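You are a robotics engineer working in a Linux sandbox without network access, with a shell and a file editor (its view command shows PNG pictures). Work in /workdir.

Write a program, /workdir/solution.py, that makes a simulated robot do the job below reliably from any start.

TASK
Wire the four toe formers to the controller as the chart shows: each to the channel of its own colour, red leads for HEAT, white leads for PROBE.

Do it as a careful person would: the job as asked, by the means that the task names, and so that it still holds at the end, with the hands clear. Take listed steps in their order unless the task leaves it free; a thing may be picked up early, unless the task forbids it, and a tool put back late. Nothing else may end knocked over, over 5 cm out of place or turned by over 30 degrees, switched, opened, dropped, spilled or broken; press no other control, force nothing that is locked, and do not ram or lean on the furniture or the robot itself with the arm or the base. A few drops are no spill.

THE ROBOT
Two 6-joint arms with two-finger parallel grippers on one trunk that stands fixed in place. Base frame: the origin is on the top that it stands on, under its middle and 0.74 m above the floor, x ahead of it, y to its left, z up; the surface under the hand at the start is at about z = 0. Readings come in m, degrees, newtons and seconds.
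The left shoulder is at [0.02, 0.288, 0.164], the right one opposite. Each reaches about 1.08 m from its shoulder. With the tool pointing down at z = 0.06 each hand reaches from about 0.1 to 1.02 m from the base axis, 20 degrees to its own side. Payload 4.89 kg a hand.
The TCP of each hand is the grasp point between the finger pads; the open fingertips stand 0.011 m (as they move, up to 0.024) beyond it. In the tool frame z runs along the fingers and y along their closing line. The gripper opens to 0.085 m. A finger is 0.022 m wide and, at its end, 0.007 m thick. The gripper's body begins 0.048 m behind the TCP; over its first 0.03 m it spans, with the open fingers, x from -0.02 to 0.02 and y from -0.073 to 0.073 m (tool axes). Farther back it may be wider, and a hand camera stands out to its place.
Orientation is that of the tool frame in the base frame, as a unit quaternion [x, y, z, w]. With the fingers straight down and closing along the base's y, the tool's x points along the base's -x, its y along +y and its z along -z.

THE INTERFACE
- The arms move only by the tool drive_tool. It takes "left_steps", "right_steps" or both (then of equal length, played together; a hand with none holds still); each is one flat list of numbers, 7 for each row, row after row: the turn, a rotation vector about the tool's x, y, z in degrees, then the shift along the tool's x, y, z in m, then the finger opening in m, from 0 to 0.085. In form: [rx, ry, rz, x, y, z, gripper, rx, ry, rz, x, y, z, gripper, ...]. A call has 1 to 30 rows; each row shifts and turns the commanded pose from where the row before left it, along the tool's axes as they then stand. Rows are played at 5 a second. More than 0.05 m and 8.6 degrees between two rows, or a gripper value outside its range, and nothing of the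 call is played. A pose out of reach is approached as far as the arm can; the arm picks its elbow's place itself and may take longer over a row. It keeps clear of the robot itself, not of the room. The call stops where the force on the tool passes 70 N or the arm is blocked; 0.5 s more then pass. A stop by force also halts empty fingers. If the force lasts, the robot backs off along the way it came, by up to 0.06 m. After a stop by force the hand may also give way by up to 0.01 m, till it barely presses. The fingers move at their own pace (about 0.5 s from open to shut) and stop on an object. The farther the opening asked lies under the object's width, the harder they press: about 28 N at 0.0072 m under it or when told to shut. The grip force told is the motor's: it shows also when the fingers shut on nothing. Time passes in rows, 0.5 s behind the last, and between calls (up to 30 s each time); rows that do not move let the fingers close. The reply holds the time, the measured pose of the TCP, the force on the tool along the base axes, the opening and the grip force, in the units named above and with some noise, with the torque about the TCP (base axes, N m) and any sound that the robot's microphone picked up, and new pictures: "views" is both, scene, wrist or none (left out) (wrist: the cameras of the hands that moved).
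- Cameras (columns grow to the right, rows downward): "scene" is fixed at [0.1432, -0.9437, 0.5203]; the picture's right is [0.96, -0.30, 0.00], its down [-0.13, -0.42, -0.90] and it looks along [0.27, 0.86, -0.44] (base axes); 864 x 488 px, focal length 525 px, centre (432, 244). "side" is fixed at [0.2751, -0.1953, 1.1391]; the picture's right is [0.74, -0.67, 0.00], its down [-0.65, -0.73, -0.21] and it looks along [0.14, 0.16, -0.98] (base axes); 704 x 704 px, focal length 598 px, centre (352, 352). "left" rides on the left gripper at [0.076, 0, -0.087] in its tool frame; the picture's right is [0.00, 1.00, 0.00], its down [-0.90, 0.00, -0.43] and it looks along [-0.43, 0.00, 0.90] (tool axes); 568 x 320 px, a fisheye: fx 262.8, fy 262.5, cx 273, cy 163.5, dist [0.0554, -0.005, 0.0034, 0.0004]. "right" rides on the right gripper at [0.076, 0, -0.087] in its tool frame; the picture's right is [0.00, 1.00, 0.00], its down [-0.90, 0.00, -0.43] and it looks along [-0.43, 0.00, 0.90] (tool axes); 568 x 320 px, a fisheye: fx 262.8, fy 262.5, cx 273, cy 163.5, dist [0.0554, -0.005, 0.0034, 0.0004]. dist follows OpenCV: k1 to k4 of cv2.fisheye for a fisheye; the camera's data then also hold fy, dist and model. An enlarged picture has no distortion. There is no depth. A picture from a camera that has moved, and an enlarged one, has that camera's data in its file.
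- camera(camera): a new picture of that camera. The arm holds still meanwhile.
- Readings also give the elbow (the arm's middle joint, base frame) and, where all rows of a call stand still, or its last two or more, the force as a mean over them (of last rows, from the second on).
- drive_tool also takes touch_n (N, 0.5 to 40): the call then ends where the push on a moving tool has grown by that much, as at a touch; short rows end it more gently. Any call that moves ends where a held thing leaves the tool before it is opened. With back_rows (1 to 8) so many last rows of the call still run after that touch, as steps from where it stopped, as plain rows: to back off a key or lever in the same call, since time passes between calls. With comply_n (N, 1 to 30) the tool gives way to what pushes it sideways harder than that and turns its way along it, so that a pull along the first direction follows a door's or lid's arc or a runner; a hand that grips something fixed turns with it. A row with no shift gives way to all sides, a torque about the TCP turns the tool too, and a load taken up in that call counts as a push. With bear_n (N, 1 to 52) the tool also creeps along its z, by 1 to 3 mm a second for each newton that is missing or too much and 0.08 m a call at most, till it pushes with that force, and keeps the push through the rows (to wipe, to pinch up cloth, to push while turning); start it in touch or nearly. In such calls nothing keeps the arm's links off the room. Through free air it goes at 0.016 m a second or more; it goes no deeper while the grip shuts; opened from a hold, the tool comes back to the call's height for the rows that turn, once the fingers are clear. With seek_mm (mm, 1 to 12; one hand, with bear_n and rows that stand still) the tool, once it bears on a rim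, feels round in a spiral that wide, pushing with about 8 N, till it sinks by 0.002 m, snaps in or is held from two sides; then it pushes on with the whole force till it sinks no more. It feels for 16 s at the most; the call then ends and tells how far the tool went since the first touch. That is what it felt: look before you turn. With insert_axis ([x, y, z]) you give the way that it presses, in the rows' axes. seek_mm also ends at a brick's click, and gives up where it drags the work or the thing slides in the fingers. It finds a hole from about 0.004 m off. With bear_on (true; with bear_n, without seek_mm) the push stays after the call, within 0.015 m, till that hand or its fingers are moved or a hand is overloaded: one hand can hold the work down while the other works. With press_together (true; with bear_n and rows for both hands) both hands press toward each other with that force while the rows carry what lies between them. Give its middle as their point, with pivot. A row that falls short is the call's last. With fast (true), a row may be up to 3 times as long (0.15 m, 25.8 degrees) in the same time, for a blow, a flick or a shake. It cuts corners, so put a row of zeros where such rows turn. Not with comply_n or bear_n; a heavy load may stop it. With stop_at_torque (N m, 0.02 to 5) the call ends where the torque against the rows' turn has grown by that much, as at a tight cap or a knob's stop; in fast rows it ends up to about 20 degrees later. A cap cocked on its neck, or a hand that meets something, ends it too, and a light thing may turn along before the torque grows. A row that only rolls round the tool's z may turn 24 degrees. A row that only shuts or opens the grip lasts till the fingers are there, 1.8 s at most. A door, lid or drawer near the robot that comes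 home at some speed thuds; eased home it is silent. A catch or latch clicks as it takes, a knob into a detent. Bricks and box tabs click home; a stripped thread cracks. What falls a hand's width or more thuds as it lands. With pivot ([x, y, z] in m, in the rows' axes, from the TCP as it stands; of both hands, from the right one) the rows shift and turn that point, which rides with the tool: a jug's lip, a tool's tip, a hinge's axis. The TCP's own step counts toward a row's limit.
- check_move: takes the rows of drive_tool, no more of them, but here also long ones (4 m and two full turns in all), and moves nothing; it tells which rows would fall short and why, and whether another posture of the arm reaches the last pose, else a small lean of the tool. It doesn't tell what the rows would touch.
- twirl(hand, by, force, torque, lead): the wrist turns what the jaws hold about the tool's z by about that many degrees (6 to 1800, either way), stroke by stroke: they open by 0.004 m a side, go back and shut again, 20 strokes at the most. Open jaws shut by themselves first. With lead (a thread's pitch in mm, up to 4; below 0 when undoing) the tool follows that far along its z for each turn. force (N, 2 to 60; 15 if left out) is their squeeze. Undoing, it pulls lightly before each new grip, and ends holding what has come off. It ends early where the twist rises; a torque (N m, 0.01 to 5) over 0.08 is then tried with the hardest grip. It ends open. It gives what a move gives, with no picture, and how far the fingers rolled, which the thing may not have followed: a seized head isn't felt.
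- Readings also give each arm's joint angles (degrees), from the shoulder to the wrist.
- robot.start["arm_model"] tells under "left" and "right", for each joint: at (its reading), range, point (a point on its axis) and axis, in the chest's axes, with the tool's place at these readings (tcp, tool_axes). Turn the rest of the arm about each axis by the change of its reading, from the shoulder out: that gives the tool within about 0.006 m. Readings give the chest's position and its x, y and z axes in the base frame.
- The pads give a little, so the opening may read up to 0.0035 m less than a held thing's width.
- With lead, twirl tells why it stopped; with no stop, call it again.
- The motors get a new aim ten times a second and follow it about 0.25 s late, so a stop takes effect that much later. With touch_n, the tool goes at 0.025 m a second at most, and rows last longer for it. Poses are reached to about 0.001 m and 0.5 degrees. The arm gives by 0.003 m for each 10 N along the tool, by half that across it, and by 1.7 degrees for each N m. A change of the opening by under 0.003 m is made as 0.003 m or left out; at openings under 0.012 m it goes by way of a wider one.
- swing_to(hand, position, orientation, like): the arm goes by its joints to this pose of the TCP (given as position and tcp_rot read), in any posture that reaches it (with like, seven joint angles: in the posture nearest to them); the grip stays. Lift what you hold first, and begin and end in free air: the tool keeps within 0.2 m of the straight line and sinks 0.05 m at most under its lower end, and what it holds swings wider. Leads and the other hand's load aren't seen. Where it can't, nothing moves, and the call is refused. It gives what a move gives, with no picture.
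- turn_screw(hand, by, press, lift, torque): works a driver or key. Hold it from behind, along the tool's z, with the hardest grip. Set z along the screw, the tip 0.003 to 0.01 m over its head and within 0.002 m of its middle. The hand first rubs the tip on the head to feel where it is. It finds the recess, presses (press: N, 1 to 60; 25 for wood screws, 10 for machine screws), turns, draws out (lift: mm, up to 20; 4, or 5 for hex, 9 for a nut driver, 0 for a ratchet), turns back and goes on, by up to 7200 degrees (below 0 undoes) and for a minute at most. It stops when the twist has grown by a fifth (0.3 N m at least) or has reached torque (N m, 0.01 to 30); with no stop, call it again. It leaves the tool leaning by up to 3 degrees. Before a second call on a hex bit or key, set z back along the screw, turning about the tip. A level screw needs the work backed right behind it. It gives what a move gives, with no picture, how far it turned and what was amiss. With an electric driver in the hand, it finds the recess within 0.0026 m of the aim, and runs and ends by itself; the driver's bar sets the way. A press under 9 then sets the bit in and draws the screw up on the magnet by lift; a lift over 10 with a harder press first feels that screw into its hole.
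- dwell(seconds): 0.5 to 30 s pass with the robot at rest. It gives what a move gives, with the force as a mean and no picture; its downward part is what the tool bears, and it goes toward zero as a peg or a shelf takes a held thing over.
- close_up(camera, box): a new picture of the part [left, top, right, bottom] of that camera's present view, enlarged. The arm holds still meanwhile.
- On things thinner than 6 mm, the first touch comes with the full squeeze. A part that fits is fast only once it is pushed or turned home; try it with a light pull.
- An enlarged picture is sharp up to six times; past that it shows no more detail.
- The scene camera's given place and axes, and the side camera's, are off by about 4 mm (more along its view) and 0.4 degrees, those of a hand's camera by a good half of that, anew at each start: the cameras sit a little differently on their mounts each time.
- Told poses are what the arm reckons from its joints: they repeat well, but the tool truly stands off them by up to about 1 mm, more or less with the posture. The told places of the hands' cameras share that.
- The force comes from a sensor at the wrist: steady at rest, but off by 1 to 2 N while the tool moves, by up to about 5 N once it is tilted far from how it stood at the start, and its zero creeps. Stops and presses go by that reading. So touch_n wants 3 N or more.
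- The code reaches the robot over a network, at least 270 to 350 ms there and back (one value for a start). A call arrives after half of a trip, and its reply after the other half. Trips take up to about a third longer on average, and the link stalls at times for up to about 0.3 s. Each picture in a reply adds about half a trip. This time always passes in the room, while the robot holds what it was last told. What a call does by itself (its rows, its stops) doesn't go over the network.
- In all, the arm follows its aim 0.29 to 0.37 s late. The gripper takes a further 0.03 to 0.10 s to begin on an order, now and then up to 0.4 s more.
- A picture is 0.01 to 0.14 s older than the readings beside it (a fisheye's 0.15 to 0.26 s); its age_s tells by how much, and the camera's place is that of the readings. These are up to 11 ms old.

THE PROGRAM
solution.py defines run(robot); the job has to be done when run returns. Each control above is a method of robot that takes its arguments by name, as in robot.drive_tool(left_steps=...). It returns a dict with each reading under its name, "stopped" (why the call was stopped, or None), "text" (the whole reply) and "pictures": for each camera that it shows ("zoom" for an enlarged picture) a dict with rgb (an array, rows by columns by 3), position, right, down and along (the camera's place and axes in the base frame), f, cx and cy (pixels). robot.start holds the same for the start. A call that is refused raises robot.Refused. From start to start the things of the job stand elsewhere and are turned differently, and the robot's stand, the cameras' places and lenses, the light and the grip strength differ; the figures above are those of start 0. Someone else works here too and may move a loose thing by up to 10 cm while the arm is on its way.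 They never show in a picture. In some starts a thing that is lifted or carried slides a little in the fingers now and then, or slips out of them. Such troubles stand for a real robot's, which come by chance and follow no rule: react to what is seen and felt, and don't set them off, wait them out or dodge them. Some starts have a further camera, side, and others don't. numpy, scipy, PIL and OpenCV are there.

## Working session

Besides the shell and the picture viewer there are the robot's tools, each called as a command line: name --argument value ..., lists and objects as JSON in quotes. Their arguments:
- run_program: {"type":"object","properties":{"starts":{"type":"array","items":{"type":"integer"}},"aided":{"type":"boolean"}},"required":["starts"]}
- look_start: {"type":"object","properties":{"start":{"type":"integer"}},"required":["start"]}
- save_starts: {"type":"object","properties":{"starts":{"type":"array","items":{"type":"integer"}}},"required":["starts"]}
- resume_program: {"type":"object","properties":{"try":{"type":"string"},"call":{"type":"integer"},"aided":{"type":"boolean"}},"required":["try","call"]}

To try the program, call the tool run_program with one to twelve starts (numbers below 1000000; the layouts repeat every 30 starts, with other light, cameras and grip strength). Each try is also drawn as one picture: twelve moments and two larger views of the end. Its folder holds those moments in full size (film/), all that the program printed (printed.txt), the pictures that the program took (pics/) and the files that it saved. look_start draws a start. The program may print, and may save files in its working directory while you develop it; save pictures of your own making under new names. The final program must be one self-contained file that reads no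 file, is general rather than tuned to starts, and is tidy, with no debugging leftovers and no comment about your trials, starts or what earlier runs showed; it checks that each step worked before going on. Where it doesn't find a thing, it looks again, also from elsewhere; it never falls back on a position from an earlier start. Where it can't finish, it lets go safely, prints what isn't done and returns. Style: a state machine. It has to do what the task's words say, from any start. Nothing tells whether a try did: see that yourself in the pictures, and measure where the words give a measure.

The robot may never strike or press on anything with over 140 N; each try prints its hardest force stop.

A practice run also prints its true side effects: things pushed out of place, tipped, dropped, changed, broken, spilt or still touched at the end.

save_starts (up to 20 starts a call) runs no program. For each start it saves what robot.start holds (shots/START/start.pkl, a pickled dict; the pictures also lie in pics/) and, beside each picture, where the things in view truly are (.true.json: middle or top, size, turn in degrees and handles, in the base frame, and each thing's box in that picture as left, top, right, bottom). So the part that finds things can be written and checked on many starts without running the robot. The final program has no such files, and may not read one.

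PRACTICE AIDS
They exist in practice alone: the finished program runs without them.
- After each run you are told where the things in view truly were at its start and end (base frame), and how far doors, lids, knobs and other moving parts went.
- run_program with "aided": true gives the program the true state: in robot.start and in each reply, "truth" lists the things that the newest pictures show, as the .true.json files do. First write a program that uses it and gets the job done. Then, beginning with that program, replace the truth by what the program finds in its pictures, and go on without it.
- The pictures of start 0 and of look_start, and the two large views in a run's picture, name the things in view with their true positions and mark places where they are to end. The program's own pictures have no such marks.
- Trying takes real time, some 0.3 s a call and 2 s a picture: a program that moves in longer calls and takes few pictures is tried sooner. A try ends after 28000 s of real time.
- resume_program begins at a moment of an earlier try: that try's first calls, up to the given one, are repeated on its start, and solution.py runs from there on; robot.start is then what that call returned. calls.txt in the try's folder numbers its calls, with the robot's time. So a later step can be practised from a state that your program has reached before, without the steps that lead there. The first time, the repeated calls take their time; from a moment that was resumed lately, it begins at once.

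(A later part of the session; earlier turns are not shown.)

```bash
cd /workdir; cat src/g_job.py
```

```text
# ---------------------------------------------------------------- the job

@dataclass(eq=False)
class Socket:
    kind: str
    place: np.ndarray
    yaw: float
    pushed_home: bool = False
    filled: bool = False        # pushed home, and not seen empty since

    def plug(self, short=0.0):
        """A plug in this socket, or so far short of it."""
        back = BODY_LENGTH / 2 - SEAT_DEPTH + short
        return Plug(self.kind, self.place - back * heading_axes(self.yaw)[0], self.yaw)


@dataclass(eq=False)
class Link:
    """Two sockets that one lead has to join, the left one first."""
    name: str
    kind: str
    sockets: list
    side: int
    setbacks: int = 0

    @property
    def free(self):
        return [socket for socket in self.sockets if not socket.filled]

    @property
    def middle(self):
        return (self.sockets[0].place + self.sockets[1].place) / 2

    @property
    def width(self):
        return gap(self.sockets[0].place, self.sockets[1].place)

    def loop(self):
        """About where the cable will hang once both plugs are in."""
        a, b = (socket.plug().tail for socket in self.sockets)
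        t = span(0, 1, 0.02)[:, None]
        back = heading_axes(self.sockets[0].yaw)[0]
        curves = [a + (b - a) * t * t * (3 - 2 * t) - back * 3 * t * (1 - t) * pull for pull in span(0.05, 0.25, 0.01)]
        return min(curves, key=lambda c: abs(np.linalg.norm(np.diff(c, axis=0), axis=1).sum() - CABLE_LENGTH))


def colour_name(colour):
    hue = cv2.cvtColor(colour[None, None].astype(np.float32), cv2.COLOR_RGB2HSV)[0, 0, 0]
    hues = {"yellow": 50, "green": 130, "blue": 220, "purple": 275}
    return min(hues, key=lambda name: abs(wrap(hue - hues[name])))


def make_links(row, pairs):
    links = []
    for pair, kind in itertools.product(pairs, KINDS):
        places = sorted((port.sockets[kind] for port in pair), key=lambda place: -row.across(place))
        side = 1 if row.across(pair[0].middle + pair[1].middle - row.middle) > 0 else -1
        links.append(Link(f"{colour_name(pair[0].colour)} {SOCKET_NAME[kind]}", kind,
                          [Socket(kind, place, row.yaw) for place in places], side))
    return links


def left_first(lead):
    """The plugs of a lead in the order in which they lie, looking along their pins."""
    a, b = lead
    left = heading_axes(a.yaw)[1] + heading_axes(b.yaw)[1]
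    return (a, b) if (a.centre - b.centre) @ left > 0 else (b, a)


@dataclass
class Step:
    """A plug and the socket it is to go to; `anchor` is the socket that holds its other end, if any."""
    link: Link
    plug: Plug
    socket: Socket
    anchor: Socket = None


class State(Enum):
    CALIBRATE = auto()      # find where the hand cameras truly sit
    FIND_SOCKETS = auto()   # find the sockets and pair them by colour
    SURVEY = auto()         # find the plugs and which of them share a lead
    CHOOSE = auto()         # pick the next plug and its socket
    INSPECT = auto()        # look at that plug from close by and plan the grasp
    TAKE = auto()
    CARRY = auto()
    INSERT = auto()
    RELEASE = auto()
    PUT_DOWN = auto()       # lay the held plug on a free spot, to take it afresh
    TUG = auto()            # pull a plug that cannot be taken to a free spot by its cable
    VERIFY = auto()         # see that every socket holds its plug
    FINISH = auto()


class Wiring:
    """The state machine. Each state is a method that returns the next state."""

    # Where the camera looks from, one after another while something is not found: (depth, outward) from the row.
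    VIEWPOINTS = [(-0.175, 0.25), (-0.20, 0.12), (-0.15, 0.37), (-0.24, 0.25), (-0.18, -0.03)]

    def __init__(self, robot):
        self.robot = robot
        self.arms = {1: Arm(robot, "left"), -1: Arm(robot, "right")}
        self.side = 1
        self.row, self.links = None, []
        self.bench, self.loose, self.leads, self.anchors = None, [], [], {}
        self.known_pairs = []
        self.fruitless_looks = 0
        self.blocked, self.missed = [], []      # places where a plug was found hemmed in, or a grasp failed
        self.step, self.grasp, self.opening, self.hold = None, None, None, None

    def run(self):
        state = State.CALIBRATE
        while state is not None:
            state = getattr(self, state.name.lower())()

    @property
    def arm(self):
        return self.arms[self.side]

    def open_links(self, side):
        return [link for link in self.links if link.side == side and link.free and link.setbacks < MAX_SETBACKS]

    def setback(self, what):
        self.step.link.setbacks += 1
        print(f"{self.step.link.name}: {what}")

    # ------------------------------------------------------------ looking

    def calibrate(self):
        for side, arm in self.arms.items():
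            for x, y, z in ((0.33, 0.17, 0.12), (0.33, 0.10, 0.16), (0.36, 0.22, 0.22)):
                arm.move(Pose(np.array([x, side * y, z])), opening=0.03, rest=2)
                if arm.calibrate():
                    break
            self.park(arm)
        return State.FIND_SOCKETS

    def find_sockets(self):
        ports = []
        for x, y in ((0.36, 0.17), (0.33, 0.30), (0.40, 0.10), (0.30, 0.20)):
            for side, arm in self.arms.items():
                arm.move(Pose(np.array([x, side * y, 0.21]), tilt=20.0), opening=0.085, rest=2)
                ports = merge_ports(ports + find_ports(arm.look(
                    [(x + 0.13, side * y + shift, SOCKET_HEIGHT) for shift in (-0.27, 0.27)])))
                self.park(arm)
            pairs = pair_by_colour(ports)
            if pairs:
                self.row = Row(ports)
                self.links = make_links(self.row, pairs)
                return State.SURVEY
        return State.FINISH

    def park(self, arm):
        """Takes an arm up and out of the other one's way."""
        pose = arm.pose
        arm.move(pose.at_height(max(pose.tip[2], 0.2)), Pose(np.array([0.38, arm.side * 0.46, 0.40])), rest=0)

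    def view_bench(self, depth, outward):
        """Maps this side of the bench, and notes which of its plugs still sit in their sockets."""
        eye = self.row.point(depth, self.side * outward, 0.0)
        pose = self.arm.pose
        self.arm.move(pose.at_height(max(pose.tip[2], 0.15)), self.arm.camera_over(eye, SURVEY_EYE), opening=0.085, rest=2)
        corners = np.array([(-0.21, 0, 0), (0.27, 0, 0), (0, -0.21, 0), (0, 0.21, 0)])
        pictures = [self.arm.look(eye + [0, shift, 0] + corners) for shift in (-0.19 * self.side, 0.19 * self.side)]
        self.bench = Bench(pictures, eye - [0.22, 0.40, 0], eye + [0.31, 0.40, 0], 0.001, self.row)
        for socket in self.sockets():
            if socket.pushed_home and abs(socket.place[1] - eye[1]) < 0.28:
                socket.filled = self.bench.shows_seated(socket.plug())

    def sockets(self):
        return [socket for link in self.links for socket in link.sockets]

    def loose_plugs(self, bench, kind):
        seated = [bench.flatten(socket.plug().centre) for socket in self.sockets() if socket.filled and socket.kind == kind]
        return [plug for plug in bench.find_plugs(kind) if all(gap(plug.centre, place) > 0.016 for place in seated)]

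    def survey(self):
        if not self.open_links(self.side):
            return State.VERIFY
        self.view_bench(*self.VIEWPOINTS[self.fruitless_looks])
        self.loose, self.leads, self.anchors = [], [], {}
        for kind in KINDS:
            plugs = self.loose_plugs(self.bench, kind)[:9]
            self.loose += plugs
            for link in self.open_links(self.side):
                for socket in link.sockets:
                    if link.kind == kind and socket.filled:
                        plugs.append(Plug(kind, self.bench.flatten(socket.plug().centre), socket.yaw))
                        self.anchors[socket] = plugs[-1]
            self.leads += find_leads(self.bench, plugs, self.known_pairs)
        self.known_pairs = [(a.centre, b.centre) for a, b in self.leads]
        return State.CHOOSE

    def verify(self):
        if any(socket.pushed_home for link in self.links if link.side == self.side for socket in link.sockets):
            self.view_bench(-0.175, 0.17)
        if self.open_links(self.side):
            return State.SURVEY
        self.park(self.arm)
        if self.side == -1:
            return State.FINISH
        self.side, self.fruitless_looks = -1, 0
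        return State.SURVEY

    # ------------------------------------------------------------ planning

    def choose(self):
        links = self.open_links(self.side)
        if not links:
            return State.VERIFY
        begun = [link for link in links if len(link.free) == 1]
        self.step = self.second_plug(begun[0]) if begun else self.first_plug(links)
        if self.step:
            self.fruitless_looks = 0
            return State.INSPECT
        self.fruitless_looks += 1
        if self.fruitless_looks == len(self.VIEWPOINTS):
            self.fruitless_looks = 0
            for link in begun[:1] or links:
                link.setbacks = MAX_SETBACKS
        return State.SURVEY

    def second_plug(self, link):
        anchor = next(socket for socket in link.sockets if socket.filled)
        for a, b in self.leads + [lead[::-1] for lead in self.leads]:
            if a is self.anchors[anchor] and b in self.loose:
                return Step(link, b, link.free[0], anchor)
        return None

    def first_plug(self, links):
        """The first step of that order of work in which finished cables cover the fewest loose plugs."""
        def outward(plug):
            return self.side * self.row.across(plug.centre)

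        def ours(lead):
            beyond = [plug for plug in self.loose if plug.kind == lead[0].kind and plug not in lead and plug.score > 0.6
                      and outward(plug) > (outward(lead[0]) + outward(lead[1])) / 2]
            return len(beyond) < 2 * sum(link.kind == lead[0].kind for link in links)

        leads = [lead for lead in self.leads if all(plug in self.loose for plug in lead) and ours(lead)]
        choices = [(link, lead) for link in links for lead in leads if link.kind == lead[0].kind]
        if not choices:
            return None
        openings = {choice: self.opening_move(*choice) for choice in choices}
        cover = {(link, lead): sum(np.clip(1.5 - min(gap(point, plug.centre) for point in link.loop()) / 0.03, 0, 1)
                                   for plug in lead) for link in links for lead in leads}

        def cost(order):
            total = openings[order[0]][0]
            for i, (link, lead) in enumerate(order):
                total += 20 * gap(link.middle, (lead[0].centre + lead[1].centre) / 2) ** 2
                total += sum(cover[link, later] + 0.3 * (link.width > other.width + 0.05) for other, later in order[i + 1:])
            return total

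        for count in range(len(links), 0, -1):
            orders = [order for order in itertools.permutations(choices, count)
                      if len(set(itertools.chain(*order))) == 2 * count]
            if orders:
                return openings[min(orders, key=cost)[0]][1]

    def opening_move(self, link, lead):
        """The better way to begin a link with a lead, and its cost: it spreads the lead without crossing it."""
        moves = []
        plugs = left_first(lead)
        for plug, mate, socket, way in zip(plugs, plugs[::-1], link.sockets, (1, -1)):
            spread = way * (socket.place - mate.centre) @ self.row.left
            cost = 8 * max(0.0, 0.12 - spread) + 4 * max(0.0, spread - 0.22)
            cost += self.hindrance(plug) + 0.4 * self.hindrance(mate)
            moves.append((cost, Step(link, plug, socket)))
        return min(moves, key=lambda move: move[0])

    def hindrance(self, plug):
        crowded = self.bench.crowding(plug, -0.004, 0.020) > 20
        return 1.5 * crowded + 5.0 * any(gap(plug.centre, place) < 0.008 for place in self.blocked)

    def obstacles(self, plugs):
        seated = [socket.plug() for socket in self.sockets() if socket.filled]
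        return np.concatenate([self.row.roof()] + [plug.outline() for plug in plugs + seated])

    def free_spot(self):
        """A place for the present plug on the bench: near, clear, in reach, and with slack in its cable."""
        plug, bench = self.step.plug, self.bench
        clutter = bench.clutter(plug) & ~bench.stroke(plug.cable[:25], 0.008)
        local = lattice(span(-0.21, -0.07, 0.005), self.row.across(plug.centre) + span(-0.2, 0.2, 0.005))
        spots = np.array([self.row.point(depth, across, PLUG_TOP / 2) for depth, across in local])
        room = bench.value(bench.clearance(clutter), spots[:, None] + span(-0.03, 0.02, 0.01)[:, None] * self.row.ahead)
        score = np.minimum(room.min(1), 0.032) - 0.1 * np.linalg.norm(spots - plug.centre, axis=1)
        score -= np.linalg.norm(spots[:, :2] - self.arm.base[:2], axis=1) < 0.315
        if self.step.anchor:
            score -= np.linalg.norm(spots - self.step.anchor.plug().centre, axis=1) > 0.25
        for place in self.blocked + self.missed:
            score -= 0.02 * (np.linalg.norm(spots - place, axis=1) < 0.03)
        return Plug(plug.kind, spots[np.argmax(score)], self.row.yaw)

    # ------------------------------------------------------------ handling

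    def close_view(self, point, yaw):
        self.arm.move(self.arm.camera_over(point, CLOSE_EYE, float(np.clip(yaw, -60, 60))), opening=0.026, rest=2)
        picture = self.arm.look(point + lattice([-0.055, 0.055], [-0.055, 0.055], [0]))
        return Bench([picture], point - 0.055, point + 0.055, 0.0005, self.row)

    def inspect(self):
        expected = self.step.plug
        close = self.close_view(expected.centre, expected.yaw)
        near = [plug for kind in KINDS for plug in self.loose_plugs(close, kind)]
        plug = min((plug for plug in near if plug.kind == expected.kind), default=None,
                   key=lambda plug: gap(plug.centre, expected.centre))
        if plug is None or gap(plug.centre, expected.centre) > 0.012:
            self.setback("the plug is not where it was seen")
            return State.SURVEY
        plug.cable, self.step.plug = expected.cable, plug
        others = [other for other in near if other is not plug]
        others += [other for other in self.loose if gap(other.centre, expected.centre) > 0.04]
        misses = sum(gap(plug.centre, place) < 0.008 for place in self.missed)
        if misses < 2 and self.plan_grasp(close, plug, self.obstacles(others)):
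            return State.TAKE
        no_choice = self.step.anchor or any(gap(plug.centre, place) < 0.008 for place in self.blocked)
        self.blocked.append(plug.centre)
        return State.TUG if no_choice else State.CHOOSE

    def plan_grasp(self, close, plug, obstacles):
        """Looks for a grasp with nothing else between the fingers, nothing in the hand's way, and in reach."""
        grips = [(along, opening) for along in (-0.002, -0.005, -0.008) for opening in (0.026, 0.022, 0.019)
                 if close.crowding(plug, along, opening) < 6]
        for tilt in (WORK_TILT, 0.0, -12.0, -25.0):
            height = max(TIP_HEIGHT, 0.002 + PAD_HALF_WIDTH * np.sin(np.radians(abs(tilt))))
            for along, opening in grips:
                grasp = Pose(at_height(plug.at(along), height), plug.yaw, tilt)
                if not grasp.touches(obstacles, opening):
                    if not self.arm.reaches(grasp.at_height(0.12), grasp):
                        break
                    self.grasp, self.opening = grasp, opening
                    return True
        return False

    def holding(self):
        return abs(self.arm.width - BODY_WIDTH) < 0.0015

    def holding_pose(self, plug):
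        """The pose in which the held plug lies as given."""
        along, rise = self.hold
        return Pose(plug.at(along) + rise * UP, plug.yaw, self.grasp.tilt)

    def let_go(self, opening):
        self.arm.grip(opening)
        pose = self.arm.pose
        self.arm.move(pose.at_height(pose.tip[2] + 0.03), stride=0.015, rest=0)

    def take(self):
        arm, plug = self.arm, self.step.plug
        if arm.move(self.grasp.at_height(0.12), self.grasp.at_height(0.022), opening=self.opening, rest=0):
            arm.move(self.grasp, stride=0.005, touch_n=6.0)
        if arm.tip[2] < self.grasp.tip[2] + 0.002:
            arm.grip(0.0)
            if self.holding():
                self.hold = plug.local(arm.tip)[0], arm.tip[2] - plug.centre[2]
                return State.CARRY if self.grasp.tilt == WORK_TILT else State.PUT_DOWN
        self.setback("the grasp failed")
        self.missed.append(plug.centre)
        self.let_go(self.opening)
        return State.SURVEY

    def lost(self):
        self.setback("the plug slipped out of the fingers")
        self.let_go(0.026)
        return State.SURVEY

    def carry(self):
        plug, socket, row = self.step.plug, self.step.socket, self.row
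        depth = min(row.depth(plug.centre), -0.075)
        lane = [Plug(plug.kind, at_height(plug.centre, CARRY_HEIGHT), plug.yaw),
                Plug(plug.kind, row.point(depth, row.across(plug.centre), CARRY_HEIGHT), plug.yaw),
                Plug(plug.kind, row.point(max(depth, -0.115), row.across(socket.place), CARRY_HEIGHT), row.yaw)]
        standoff = self.holding_pose(socket.plug(PIN_LENGTH[plug.kind] + 0.014))
        arrived = self.arm.move(*map(self.holding_pose, lane), standoff.shifted(0.015 * UP), standoff, stride=0.025, rest=2)
        if not self.holding():
            return self.lost()
        if not arrived:
            self.setback("the way to the socket was not free")
            return State.PUT_DOWN
        return State.INSERT

    def insert(self):
        arm, socket, row = self.arm, self.step.socket, self.row
        picture = arm.look([socket.place + 0.016 * UP, socket.place - 0.08 * row.ahead])
        place, contrast = find_hole(picture, socket.place, socket.kind, 0.005)
        if contrast > 0.4:
            socket.place = place
        ready = self.holding_pose(socket.plug(PIN_LENGTH[socket.kind] + 0.006))
        for search in (7.0, 11.0):
            if not (arm.move(ready, stride=0.01, rest=0) and self.holding()):
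                break
            if arm.push(row.ahead, PUSH_FORCE, search):
                socket.pushed_home = socket.filled = True
                return State.RELEASE
            arm.move(arm.pose.shifted(-(PIN_LENGTH[socket.kind] + 0.006) * row.ahead), stride=0.01, rest=0)
        if not self.holding():
            return self.lost()
        self.setback("the plug did not snap in")
        return State.PUT_DOWN

    def release(self):
        self.let_go(0.019)
        seat = self.bench.flatten(self.step.socket.plug().centre)
        self.known_pairs = [tuple(seat if gap(place, self.step.plug.centre) < 0.015 else place for place in pair)
                            for pair in self.known_pairs]
        self.blocked, self.missed = [], []
        return State.SURVEY

    def put_down(self):
        arm, here = self.arm, self.arm.pose
        goal = self.holding_pose(self.free_spot())
        back = here.shifted(-max(0.0, self.row.depth(here.tip) + 0.07) * self.row.ahead)
        arm.move(here.at_height(CARRY_HEIGHT), back.at_height(CARRY_HEIGHT), goal.at_height(CARRY_HEIGHT),
                 goal.shifted(0.015 * UP), stride=0.025, rest=0)
        arm.move(arm.pose.at_height(goal.tip[2]), stride=0.004, touch_n=3.0)
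        self.step.link.setbacks += 1
        self.let_go(0.026)
        return State.SURVEY

    def tug(self):
        arm, plug = self.arm, self.step.plug
        self.setback("the plug is hemmed in; pulling it clear")
        goal, cable = self.free_spot(), np.column_stack([plug.cable, np.zeros(len(plug.cable))])
        room = self.bench.clearance(self.bench.clutter(plug) & ~self.bench.stroke(cable[:45], 0.009))
        obstacles = self.obstacles([other for other in self.loose if gap(other.centre, plug.centre) > 0.008])
        options = []
        for i in range(4, 36):
            yaw = yaw_of(cable[i - 3] - cable[i + 3])
            clear = min(self.bench.value(room, cable[i - 3:i + 4]).min(), 0.016)
            clear -= 0.01 * sum(gap(cable[i], place) < 0.01 for place in self.missed)
            options.append((0.00004 * i - clear, i, yaw))
        for (_, i, yaw), tilt in itertools.product(sorted(options)[:12], (0.0, -15.0, -28.0)):
            flip = 180.0 * (abs(yaw) > 110)
            height = 0.0005 + 0.009 * np.sin(np.radians(-tilt))
            pinch = Pose(at_height(cable[i], height), wrap(yaw + flip), tilt)
            end = Pose(at_height(goal.tail - 0.004 * i * self.row.ahead, height + 0.005), goal.yaw if not flip else pinch.yaw, tilt)
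            if not pinch.touches(obstacles, 0.018) and arm.reaches(pinch.at_height(0.12), pinch, end):
                break
        else:
            return State.SURVEY
        arm.move(pinch.at_height(0.12), pinch.at_height(0.02), opening=0.018, rest=0)
        if not arm.move(pinch.shifted(-0.001 * UP), stride=0.004, touch_n=4.0):
            arm.move(arm.pose.shifted(0.0005 * UP), rest=0)
        arm.grip(0.0)
        if 0.001 < arm.width < 0.009:
            arm.move(pinch.shifted(0.005 * UP), end.shifted(0.02 * self.row.ahead), end, stride=0.01, touch_n=5.0)
        self.missed.append(pinch.tip)
        self.let_go(0.016)
        return State.SURVEY

    def finish(self):
        if not self.links:
            print("Not done: the sockets of the four formers and their channels were not found.")
        for link in self.links:
            if link.free:
                print(f"Not done: {link.name}")
        return None


def run(robot):
    Wiring(robot).run()
```

```bash
cd /workdir; cat src/d_panel.py src/c_calib.py; cat dev/e_ins.py; cat dev/sh.py dev/lg.sh dev/sum.sh; ls runs/010_start0 | head -80
```

```text
# ---------------------------------------------------------------- sockets

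@dataclass(eq=False)
class Port:
    """The HEAT and PROBE sockets of one former or one channel."""
    sockets: dict
    colour: np.ndarray
    seen_from: float

    @property
    def middle(self):
        return (self.sockets["red"] + self.sockets["white"]) / 2


def circle(radius):
    """Points round the origin on a face that looks at the robot."""
    angle = np.radians(np.arange(0, 360, 30))
    return radius * np.column_stack([0 * angle, np.cos(angle), np.sin(angle)])


def find_hole(picture, guess, kind, reach):
    """The middle of a socket's hole near a guess, and how much darker than its rim it is."""
    places = guess + lattice(*[span(-reach, reach, 0.0002)] * 2, [0])
    light = np.log(picture.rgb[..., 0])
    rim, hole = (sample(light, picture.project(places[:, None] + circle(HOLE_RADIUS[kind] + step))).mean(1)
                 for step in (0.0008, -0.0008))
    return places[np.argmax(rim - hole)], float(np.max(rim - hole))


def find_ports(picture):
    """The pairs of a red and a white socket in view: their sockets and the colour round them."""
    eye = picture.position
    half = np.array([0, SOCKET_PITCH / 2, 0])
    places = lattice(span(eye[0] + 0.08, eye[0] + 0.40, 0.001), span(eye[1] - 0.26, eye[1] + 0.26, 0.001),
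                     [SOCKET_HEIGHT])
    red, pale = redness(picture.rgb), np.log(picture.rgb.min(-1))
    places = places[sample(red, picture.project(places + half + [0, 0.0065, 0])) > 0.5]

    def ring(image, offset, radius):
        return sample(image, picture.project(places[:, None] + offset + circle(radius)))

    red_ring = np.sort(ring(red, half, 0.0065), 1)[:, :6].mean(1) - ring(red, half, 0.013).mean(1)
    white_ring = np.sort(ring(pale, -half, 0.006), 1)[:, :6].mean(1)
    surround = np.maximum(ring(pale, -half, 0.0005).mean(1), np.median(ring(pale, -half, 0.0125), 1))
    score = np.minimum(red_ring, white_ring - surround)

    ports = []
    while len(places) and score.max() > 0.3:
        middle = places[np.argmax(score)]
        sockets = {kind: find_hole(picture, middle + side * half, kind, 0.003)[0] for kind, side in zip(KINDS, (1, -1))}
        spots = middle + lattice([0], span(-0.002, 0.002, 0.001), span(-0.006, 0.006, 0.002))
        paint = picture.warp(spots[None])[0][0].mean(0)
        white = picture.warp((sockets["white"] + circle(0.006))[None])[0][0].mean(0)
        if picture.warp((middle + circle(0.026))[None])[1].all():
            ports.append(Port(sockets, paint / white / np.linalg.norm(paint / white), gap(middle, eye)))
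        keep = np.linalg.norm(places - middle, axis=1) > 0.035
        places, score = places[keep], score[keep]
    return ports


class Row:
    """The controller and the formers, which stand side by side with their sockets towards the robot."""

    def __init__(self, ports):
        self.ports = ports
        places = np.array([port.middle for port in ports])
        self.middle = places.mean(0)
        slope = np.polyfit(places[:, 1], places[:, 0], 1)[0]
        self.yaw = yaw_of([1.0, -slope])
        self.ahead, self.left = heading_axes(self.yaw)
        self.half_width = np.abs(self.across(places)).max() + 0.04

    def depth(self, points):
        return (points - self.middle) @ self.ahead

    def across(self, points):
        return (points - self.middle) @ self.left

    def point(self, depth, across, z):
        return at_height(self.middle + depth * self.ahead + across * self.left, z)

    def height(self, points):
        """How high the housings stand at these places."""
        depth, across = self.depth(points), np.abs(self.across(points))
        within = (depth > -0.002) & (across < self.half_width)
        return within * np.where(across < 0.135, 0.102, np.where(depth > 0.025, 0.175, 0.072))

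    def hides(self, points, eye):
        """Whether the housings stand between an eye and points on the bench."""
        sight = (eye - points) / (eye[2] - points[..., 2:])
        return np.any([self.height(points + sight * z) > z for z in (0.0, 0.03, 0.065, 0.095)], axis=0)

    def roof(self):
        """Points on top of the housings."""
        local = lattice(span(0.002, 0.11, 0.006), span(0.001 - self.half_width, self.half_width - 0.001, 0.006))
        points = self.middle + local @ np.array([self.ahead, self.left])
        points[:, 2] = self.height(points)
        return points


def merge_ports(ports):
    """Keeps each port once, as seen from nearest."""
    kept = []
    for port in sorted(ports, key=lambda port: port.seen_from):
        if all(gap(port.middle, other.middle) > 0.03 for other in kept):
            kept.append(port)
    return kept


def pair_by_colour(ports):
    """The ports in twos of one colour, or None unless each has just one such partner."""
    pairs = [(a, b) for a, b in itertools.combinations(ports, 2) if np.linalg.norm(a.colour - b.colour) < 0.1]
    return pairs if len(pairs) == FORMERS and len(set(itertools.chain(*pairs))) == 2 * FORMERS else None


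# ---------------------------------------------------------------- hand camera

def pad_edges(opening):
    """Points on the outline of the finger pads (tool frame), and for each a step to its brighter side."""
    inner, outer = opening / 2 - 0.0002, opening / 2 + PAD_THICKNESS
    back, tip, root = PAD_HALF_WIDTH, PAD_REACH, PAD_REACH - PAD_LENGTH
    edges = [((back - 0.0016, inner + 0.001, tip - 0.0005), (back - 0.0016, outer - 0.001, tip - 0.0005), (1, 0, 1)),
             ((-back, inner, tip - 0.008), (-back, inner, root + 0.003), (0, -1, 0)),
             ((-0.006, inner, tip), (0.006, inner, tip), (0, -1, 0)),
             ((back, inner + 0.003, root), (back, outer - 0.001, root), (0, 0, 1))]
    points, steps = [], []
    for (start, end, step), side in itertools.product(edges, (1, -1)):
        points.append(np.linspace(start, end, 8) * [1, side, 1])
        steps.append(np.tile(np.array(step) * [1, side, 1], (8, 1)))
    return np.concatenate(points), np.concatenate(steps) * 0.0003


def camera_offset(picture, position, rotation, opening):
    """How far the camera truly sits from its told place (tool frame), judged by the finger pads."""
    points, steps = pad_edges(opening)
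    light = np.log(picture.rgb.mean(-1))

    def contrast(image, offsets):
        def level(where):
            seen = rotation.apply((where[None] - offsets[:, None]).reshape(-1, 3)) + position
            return sample(image, picture.project(seen)).reshape(len(offsets), -1)
        return np.clip(level(points + steps) - level(points - steps), -0.1, 0.5).mean(1)

    coarse = lattice(*[span(-0.008, 0.008, 0.0005)] * 3)
    best = coarse[np.argmax(contrast(blur(light, 3.0), coarse))]
    fine = best + lattice(*[span(-0.0012, 0.0012, 0.0001)] * 3)
    score = contrast(blur(light, 1.2), fine)
    return fine[np.argmax(score)], float(score.max())

# ---- experiment: first plugs with different vertical errors
def run(robot):
    A={1:Arm(robot,'left'),-1:Arm(robot,'right')}; ports=[]
    log=open('log.txt','w')
    def L(*a): print(*a,file=log,flush=True)
    np.set_printoptions(precision=1, suppress=True, linewidth=200)
    for s,a in A.items():
        a.move(Pose(np.array([0.30,-0.03+s*0.2,0.10])),opening=0.03,rest=2); L(a.calibrate(),a.eye_error*1e3)
        a.move(Pose(np.array([0.358,-0.03+s*0.17,0.20]),0,20),rest=2)
        ports+=find_ports(a.look([(0.49,-0.03+s*y,0.034) for y in (-0.07,0.42)]))
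        a.move(Pose(np.array([0.37,-0.03+s*0.27,0.40])),rest=2)
    row=Row(merge_ports(ports)); yc=row.middle[1]
    import random
    for s,a in A.items():
        pics=[a.look([(0.1,yc+s*y,0),(0.57,yc+s*y,0),(0.32,yc+s*y-0.2,0),(0.32,yc+s*y+0.2,0)]) for y in (0.05,0.40)]
        ys=sorted([yc-s*0.15,yc+s*0.6]); B=Bench(pics,(0.08,ys[0]),(0.6,ys[1]),0.001,row)
        for kind in KINDS:
            P=[p for p in B.find_plugs(kind) if p.score>0.8 and s*(p.centre[1]-yc)>0 and p.centre[0]<0.42]
            if not P: continue
            tgt=yc+s*(0.293 if kind=='red' else 0.093)
            sock=min(row.ports,key=lambda q:abs(q.middle[1]-tgt)).sockets[kind]
            p=min(P,key=lambda p:abs(p.centre[1]-sock[1]))
            a.move(a.camera_over(p.centre,0.337,p.yaw),opening=0.022,rest=2)
            C=Bench([a.look([p.centre+[x,y,0] for x in (-0.06,0.06) for y in (-0.06,0.06)])],p.centre-0.06,p.centre+0.06,0.0005,row)
            p=min(C.find_plugs(kind),key=lambda q:gap(q.centre,p.centre))
            g=Pose(at_height(p.at(-0.002),0.0045),p.yaw,12)
            a.move(g.at_height(0.12),g.at_height(0.022),rest=0)
            ok=a.move(g,stride=0.005,touch_n=8); a.grip(0.0)
            off=a.tip-p.centre; ah=heading_axes(p.yaw)[0]; along=off@ah; dz=off[2]
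            L(kind,'grasp',ok,a.width,off*1e3,a.reading('contact_force'))
            def at(c): return Pose(c+along*row.ahead+dz*UP,row.yaw,12)
            front=BODY_LENGTH/2+PIN_LENGTH[kind]
            st=at(sock-(front+0.008)*row.ahead)
            a.move(g.at_height(0.065),st.shifted(-0.03*row.ahead).at_height(0.065),st.at_height(0.055),st,stride=0.025,rest=2)
            pic=a.look([sock+0.012*UP,sock-0.075*row.ahead,sock+0.02*row.left,sock-0.02*row.left])
            near=sock+lattice(span(-0.004,0.004,0.0002),span(-0.004,0.004,0.0002),[0])
            hc=hole_contrast(pic,np.log(pic.rgb[...,0]),near,kind); s2=near[np.argmax(hc)]
            L('hole',(s2-sock)*1e3,round(hc.max(),2),'pose err',(a.tip-st.tip)*1e3,a.reading('contact_force'))
            e=random.choice([0,0,0.003,-0.003,0.0045,-0.0045])
            st2=at(s2-(front+0.004)*row.ahead+e*UP); a.move(st2,rest=0)
            t0=a.reply['time']; snap=a.push(row.ahead,26,6)
            L('e',e*1e3,'snap',snap,'dt %.1f'%(a.reply['time']-t0),'rel seat',(a.tip-at(s2-BODY_LENGTH/2*row.ahead).tip)*1e3,a.reading('contact_force'),a.width,a.reply['stopped'])
            L('   ',[l for l in a.reply['text'].split('\n') if not l.startswith(('left_','right_','time','chest'))])
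            a.drive(a.still(2)); L('  after',(a.tip-at(s2-BODY_LENGTH/2*row.ahead).tip)*1e3,a.reading('contact_force'))
            a.grip(0.019); L('  open',(a.tip-at(s2-BODY_LENGTH/2*row.ahead).tip)*1e3,a.reading('contact_force'),a.width)
            a.move(Pose(a.tip+0.07*UP,row.yaw,12),stride=0.02)
        a.move(Pose(np.array([0.37,-0.03+s*0.27,0.40])),rest=2)
        a.look([(0.25,yc+s*0.2,0),(0.57,yc+s*0.2,0),(0.32,yc,0),(0.32,yc+s*0.4,0)])
"""sh.py [-c cols] [-s size] RUN:START:item ...   item = z<call> (zoom at/after call), b<call>, c<call>, f (film)"""
import sys, glob, re, os; sys.path.insert(0,'/workdir/dev')
import cv2, numpy as np
a=sys.argv[1:]; cols=4; size=420
while a[0].startswith('-'):
    if a[0]=='-c': cols=int(a[1])
    if a[0]=='-s': size=int(a[1])
    a=a[2:]
ims=[]
for spec in a:
    run,st,items=spec.split(':'); d=f'/workdir/runs/{run}_start{st}'
    calls=[int(re.match(r'\s*(\d+)',l).group(1)) for l in open(d+'/calls.txt') if 'close_up' in l]
    zs=sorted(glob.glob(d+'/pics/*_zoom.png'),key=lambda f:int(os.path.basename(f).split('_')[0])); calls=calls[len(calls)-len(zs):]
    for it in items.split(','):
        n=int(it[1:])
        if it[0]=='z': k=next(i for i,c in enumerate(calls) if c>=n); f=zs[k]; it='z%d'%calls[k]
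        else: f=min(glob.glob(d+f'/{it[0]}_*.png'),key=lambda f:abs(int(re.findall(r'_(\d+)v?\.png',f)[0])-n))
        im=cv2.imread(f)
        if it[0]=='b': im=im[40:480,100:700]
        s=size/im.shape[0]; im=cv2.resize(im,None,fx=s,fy=s,interpolation=cv2.INTER_AREA if s<1 else cv2.INTER_LINEAR)
        cv2.putText(im,f'{st}:{it}',(4,size-8),0,0.55,(0,255,255),1); ims.append(im[:size])
rows=[np.hstack(ims[i:i+cols]) for i in range(0,len(ims),cols)]; W=max(r.shape[1] for r in rows)
if os.path.exists('/workdir/v/a.png'): os.remove('/workdir/v/a.png')
cv2.imwrite('/workdir/v/a.png',np.vstack([np.pad(r,((0,0),(0,W-r.shape[1]),(0,0))) for r in rows]))
#!/bin/bash
# lg.sh RUN START from to
awk -v a=$3 -v b=$4 '{ if (match($0,/#[0-9]+/)) n=substr($0,RSTART+1,RLENGTH-1)+0; if (n>=a && n<=b) print }' /workdir/runs/$1_start$2/log.txt | sed -E 's/row [0-9]+ \((left|right) hand\): //; s/it sank and bears again.*the comm//; s/the (left|right) tool went since the first touch://' | cut -c1-170
#!/bin/bash
for d in $(ls -d /workdir/runs/$1_start* | sort -t t -k4 -n); do echo "== $(basename $d) $(tail -1 $d/log.txt | cut -c1-100) $(grep -c . $d/printed.txt)"; awk '/^[A-Z_]+ #/{st=$2} /^!!/{print "   ",st,$0}' $d/log.txt | cut -c1-100 | head -${2:-12}; done
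b_015.png
b_030.png
b_045.png
b_060.png
b_075.png
b_090.png
b_108.png
b_123.png
b_135v.png
b_142.png
b_157.png
b_172.png
b_187.png
b_205.png
b_220.png
b_235.png
b_250.png
b_262v.png
c_015.png
c_030.png
c_045.png
c_060.png
c_075.png
c_090.png
c_108.png
c_123.png
c_142.png
c_157.png
c_172.png
c_187.png
c_205.png
c_220.png
c_235.png
c_250.png
calls.txt
film
film.png
log.txt
pics
printed.txt
solution.py
state_012.pkl
state_027.pkl
state_042.pkl
state_057.pkl
state_072.pkl
state_087.pkl
state_105.pkl
state_120.pkl
state_135.pkl
state_139.pkl
state_154.pkl
state_169.pkl
state_184.pkl
state_202.pkl
state_217.pkl
state_232.pkl
state_247.pkl
state_262.pkl
```

View /workdir/start0/pics/000_side.png

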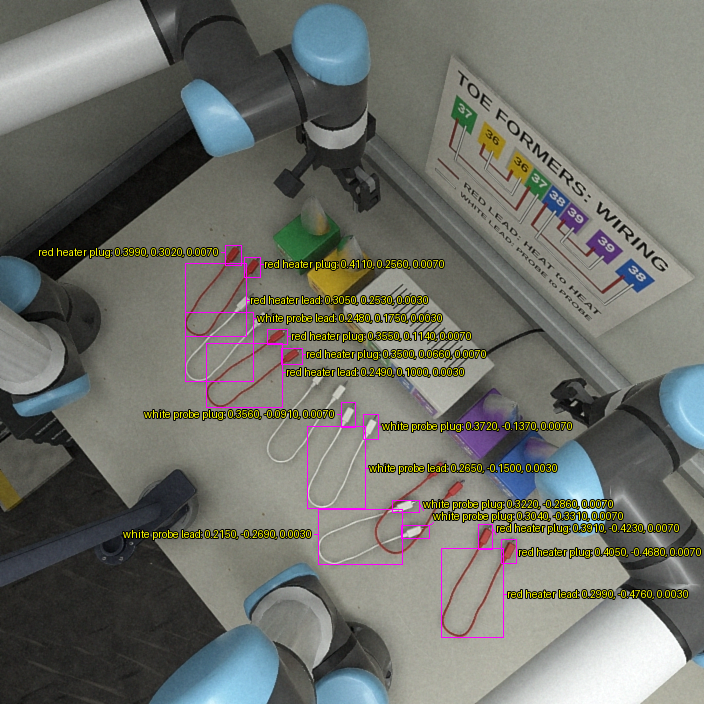

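View /workdir/start0/pics/000_scene.png

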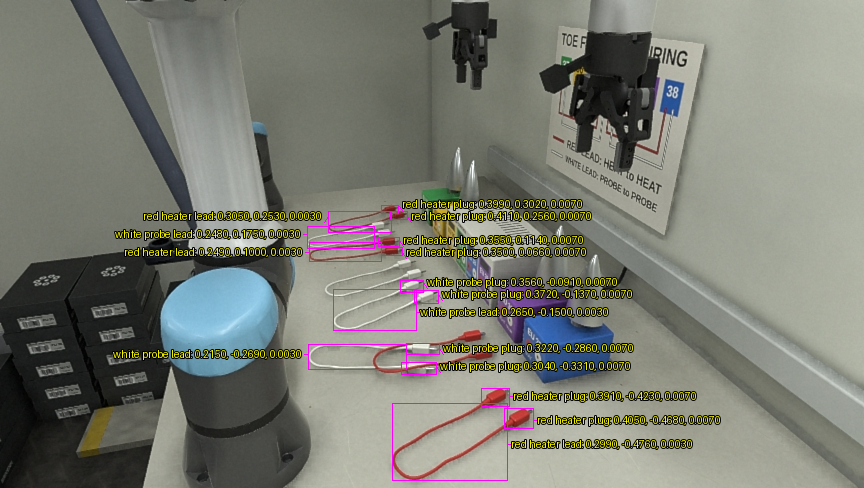

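```bash
cd /workdir; dev/sum.sh 010 9; dev/lg.sh 010 0 86 122
```

```text
== 010_start0 END filled 16 t517 cpu 19 0
== 010_start17 END filled 13 t1143 cpu 47 0
    #97 !! green HEAT: the plug did not snap in
    #118 !! green HEAT: the plug did not snap in
    #169 !! green PROBE: the plug did not snap in
    #190 !! green PROBE: the plug did not snap in
    #211 !! green PROBE: the plug did not snap in
    #232 !! green PROBE: the plug did not snap in
    #253 !! green PROBE: the plug did not snap in
    #274 !! green PROBE: the plug did not snap in
    #295 !! green PROBE: the plug did not snap in
== 010_start2 END filled 13 t1287 cpu 76 0
    #96 !! green PROBE: the plug is not where it was seen
    #107 !! green PROBE: the plug is not where it was seen
    #118 !! green PROBE: the plug is not where it was seen
    #126 !! yellow PROBE: the plug is not where it was seen
    #137 !! green PROBE: the plug is not where it was seen
    #148 !! green PROBE: the plug is not where it was seen
    #159 !! green PROBE: the plug is not where it was seen
    #170 !! green PROBE: the plug is not where it was seen
    #181 !! green PROBE: the plug is not where it was seen
== 010_start3 END filled 15 t813 cpu 38 0
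    #125 !! green HEAT: the plug is hemmed in; pulling it clear
    #238 !! blue PROBE: the grasp failed
    #251 !! blue PROBE: the grasp failed
    #263 !! blue PROBE: the plug is hemmed in; pulling it clear
    #308 !! blue HEAT: the plug is hemmed in; pulling it clear
    #363 !! blue HEAT: the plug is not where it was seen
    #368 !! blue HEAT: the plug is not where it was seen
    #373 !! blue HEAT: the plug is not where it was seen
    #378 !! blue HEAT: the plug is not where it was seen
== 010_start5 END filled 14 t726 cpu 50 0
    #223 !! purple HEAT: the plug is hemmed in; pulling it clear
    #238 !! purple HEAT: the plug is hemmed in; pulling it clear
    #267 !! blue HEAT: the plug is not where it was seen
    #275 !! blue HEAT: the plug is not where it was seen
    #283 !! blue HEAT: the plug is not where it was seen
    #291 !! blue HEAT: the plug is not where it was seen
    #299 !! blue HEAT: the plug is not where it was seen
    #307 !! blue HEAT: the plug is not where it was seen
    #315 !! blue HEAT: the plug is not where it was seen
== 010_start9 END filled 14 t834 cpu 48 0
    #60 !! yellow HEAT: the plug is not where it was seen
    #65 !! yellow HEAT: the plug is not where it was seen
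    #70 !! yellow HEAT: the plug is not where it was seen
    #75 !! yellow HEAT: the plug is not where it was seen
    #80 !! yellow HEAT: the plug is not where it was seen
    #85 !! yellow HEAT: the plug is not where it was seen
    #90 !! yellow HEAT: the plug is not where it was seen
    #95 !! yellow HEAT: the plug is not where it was seen
    #100 !! yellow HEAT: the plug is not where it was seen
   #86 l n2  tip[454.7 -63.8  31.9] F[-0.1  0.1  0. ] w18.9 
   #87 l n3  tip[454.3 -63.6  62. ] F[ 0.6  0.  -0.1] w18.9 
SURVEY #87 t167
   #88 l n12  tip[369.1 170.3 394.9] F[ 0.2 -0.4  0. ] w85.1 
CHOOSE #90 t170
  -> green PROBE 2nd [337.3 171.4] 58 0.95 to [468.6 200.1]
INSPECT #90 t170
   #91 l n10  tip[376.3 235.  226.9] F[-0.4 -0.3  0. ] w26.5 
  grasp [336.7 171. ] 58 along -2 0.026 12.0
TAKE #93 t175
   #94 l n7  tip[335.7 168.8  21.4] F[ 0.  -0.2  0.4] w26.5 
   #95 l n5 touch tip[335.4 168.9   3.9] F[-0.2  0.3  1.1] w26.5 
   #96 l n2  tip[335.4 168.9   4.1] F[-0.1  0.   1.1] w14.0 
CARRY #96 t181
   #97 l n19  tip[425.7 199.4  31.2] F[ 0.8 -0.1  0. ] w14.0 
INSERT #97 t186
   #99 l n1  tip[432.6 200.   31.4] F[-0.2 -0.5 -0.2] w14.0 
   #100 l n2 seek_ tip[451.  199.9  32. ] F[-1.1 -0.5 -0.9] w14.0   [0.0092, -0.0003, 0.0009]
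   #101 l n3  tip[431.6 199.8  32.1] F[ 0.4 -0.2 -0.1] w14.0 
   #102 l n1  tip[431.5 200.2  32.2] F[ 0.7  0.3 -0.1] w14.0 
   #103 l n2 seek_ tip[453.  200.   31.7] F[-1.2  0.4 -1.1] w14.0   [0.0115, -0.0003, 0.0008] heard: snap
RELEASE #103 t201
   #104 l n2  tip[453.  200.   31.6] F[-0.3  0.   0.1] w18.9 
   #105 l n3  tip[452.7 199.9  62.2] F[ 0.4  0.  -0.2] w18.9 
SURVEY #105 t204
   #106 l n10  tip[368.7 169.8 395.7] F[-0.2 -0.1 -0.3] w85.1 
CHOOSE #108 t207
  -> green HEAT 1st [411.1 256.6] 16 0.91 to [471.6 -35.4]
INSPECT #108 t207
   #109 l n8  tip[483.  277.  227.7] F[-0.7 -0.1  0.3] w26.0 
  grasp [411.7 255.9] 15 along -2 0.026 12.0
TAKE #111 t211
   #112 l n7  tip[409.3 255.7  22.5] F[0.8 0.2 0.6] w26.0 
   #113 l n5 touch tip[409.5 255.7   4.9] F[ 0.  -0.5  0.3] w26.0 
   #114 l n2  tip[409.6 255.7   4.9] F[ 0.  -0.5  0.4] w14.0 
CARRY #114 t218
   #115 l n21  tip[433.3 -35.5  32.6] F[ 0.2 -0.3  0.5] w14.0 
INSERT #115 t223
   #117 l n1  tip[436.3 -33.4  32.5] F[0.2 0.  0.3] w14.0 
   #118 l n2 seek_ tip[454.3 -34.   32.9] F[-1.1  0.6 -0.7] w14.0   [0.0093, 0.0, 0.0013] heard: snap
RELEASE #118 t230
   #119 l n2  tip[454.3 -34.   32.9] F[0.  0.2 0.2] w18.9 
   #120 l n3  tip[454.  -33.6  62.5] F[-0.1  0.3 -0.1] w18.9 
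SURVEY #120 t233
   #121 l n12  tip[369.  169.9 395.4] F[-0.1  0.4  0.2] w85.1 
```

```bash
cd /workdir; python3 dev/sh.py -s 330 -c 4 010:0:b15,b30,b45,b60,b75,b90,b108,b123,b142,b157,b172,b187,b205,b220,b235,b250
```

```text
(no output)
```

View /workdir/v/a.png

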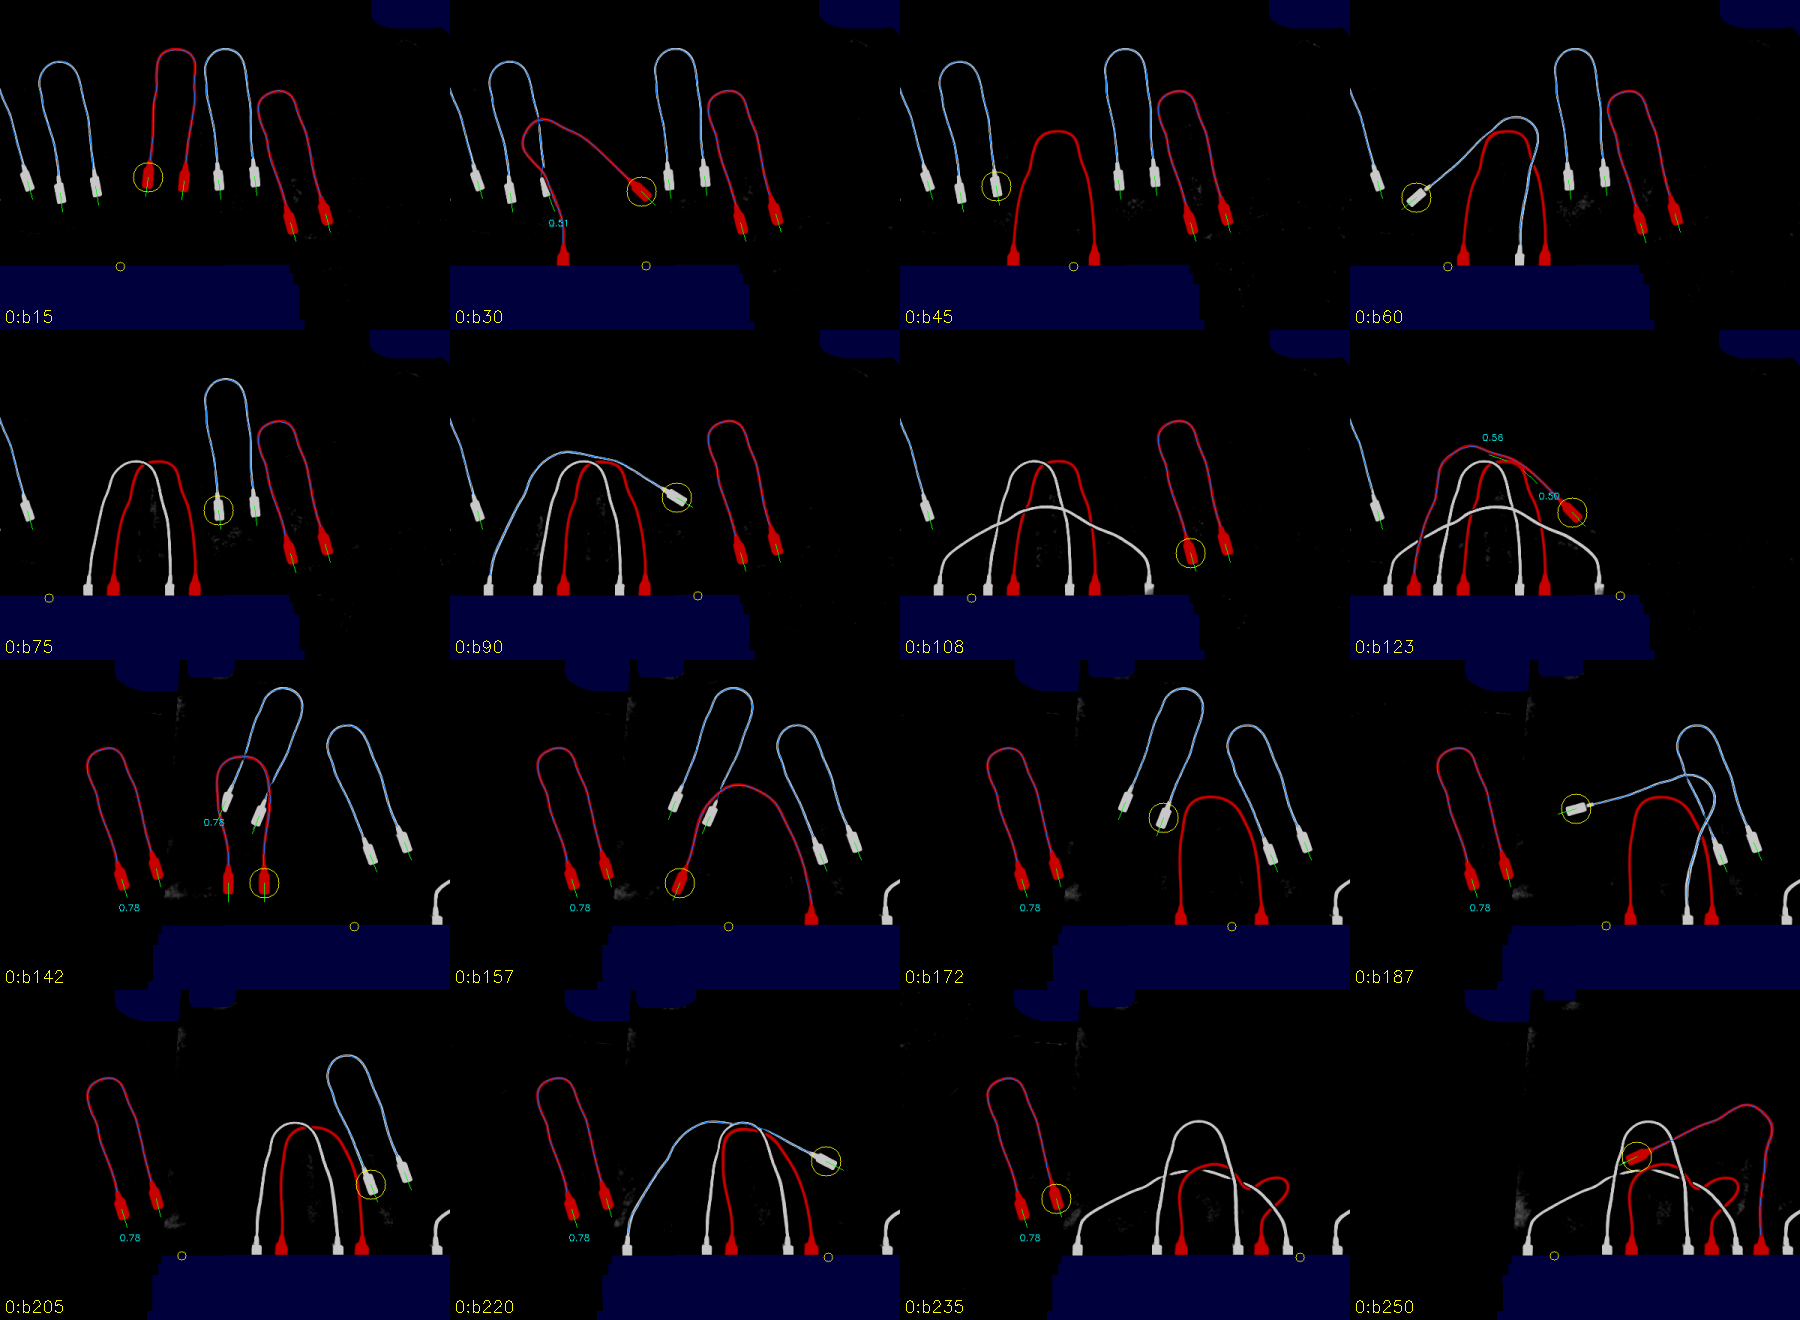

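```bash
cd /workdir; for s in 9 2 5 3 17; do echo $s $(ls runs/010_start$s | grep '^b_' | tr -d 'b_.png' | tr '\n' ' '); done; python3 dev/sh.py -s 300 -c 4 010:9:b15,b30,b45,b60 010:2:b15,b30,b45,b60,b75,b90,b123,b250 010:5:b142,b157,b172,b187,b202,b217,b235,b262
```

```text
9 015 030 045 060 065 070 075 080 085 090 095 100 105 110 115 120 125 130 148 163 178 190v 197 215 230 245 260 281 296 301 306 311 316 321 326 331 336 341 346 351 356 371 384 396v
2 015 030 045 060 075 090 093 096 101 104 107 112 115 118 123 126 131 134 137 142 145 148 153 156 159 164 167 170 175 178 181 186 189 192 197 200 203 208 211 214 219 222 225 230 233 236 241 244 247 252 254 256 270 272 274 288 290 292 306 320 335 349 361v 368 383 398 413 428 449 464 477 495 497 499 512 514 516 529 550 552 554 567 569 571 584 586 588 601 603 605 618 620 622 635 637 650 663 681v
5 015 033 048 063 078 093 108 123 135v 142 144 159 174 189 204 206 221 236 249 264 267 272 275 280 283 288 291 296 299 304 307 312 315 320 323 328 331 336 339 344 347 352 355 357 359 361 366 369 374 377 379 381v
3 015 030 045 060 075 090 108 123 138 150v 157 172 187 202 217 232 235 245 248 258 261 274 289 291 306 320 326 342 348 363 368 373 378 383 388 393 398 403 408 413 418 420v
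17 015 030 045 060 075 090 111 132 147 162 183 204 225 246 267 288 306v 313 328 343 357 372 387 402 417 420 425 428 430 435 438 443 446 451 454 466 469 471 473 486 489 494 497 502 505 510 513 518 521 526 529 534 537 542 545 547 549v
```

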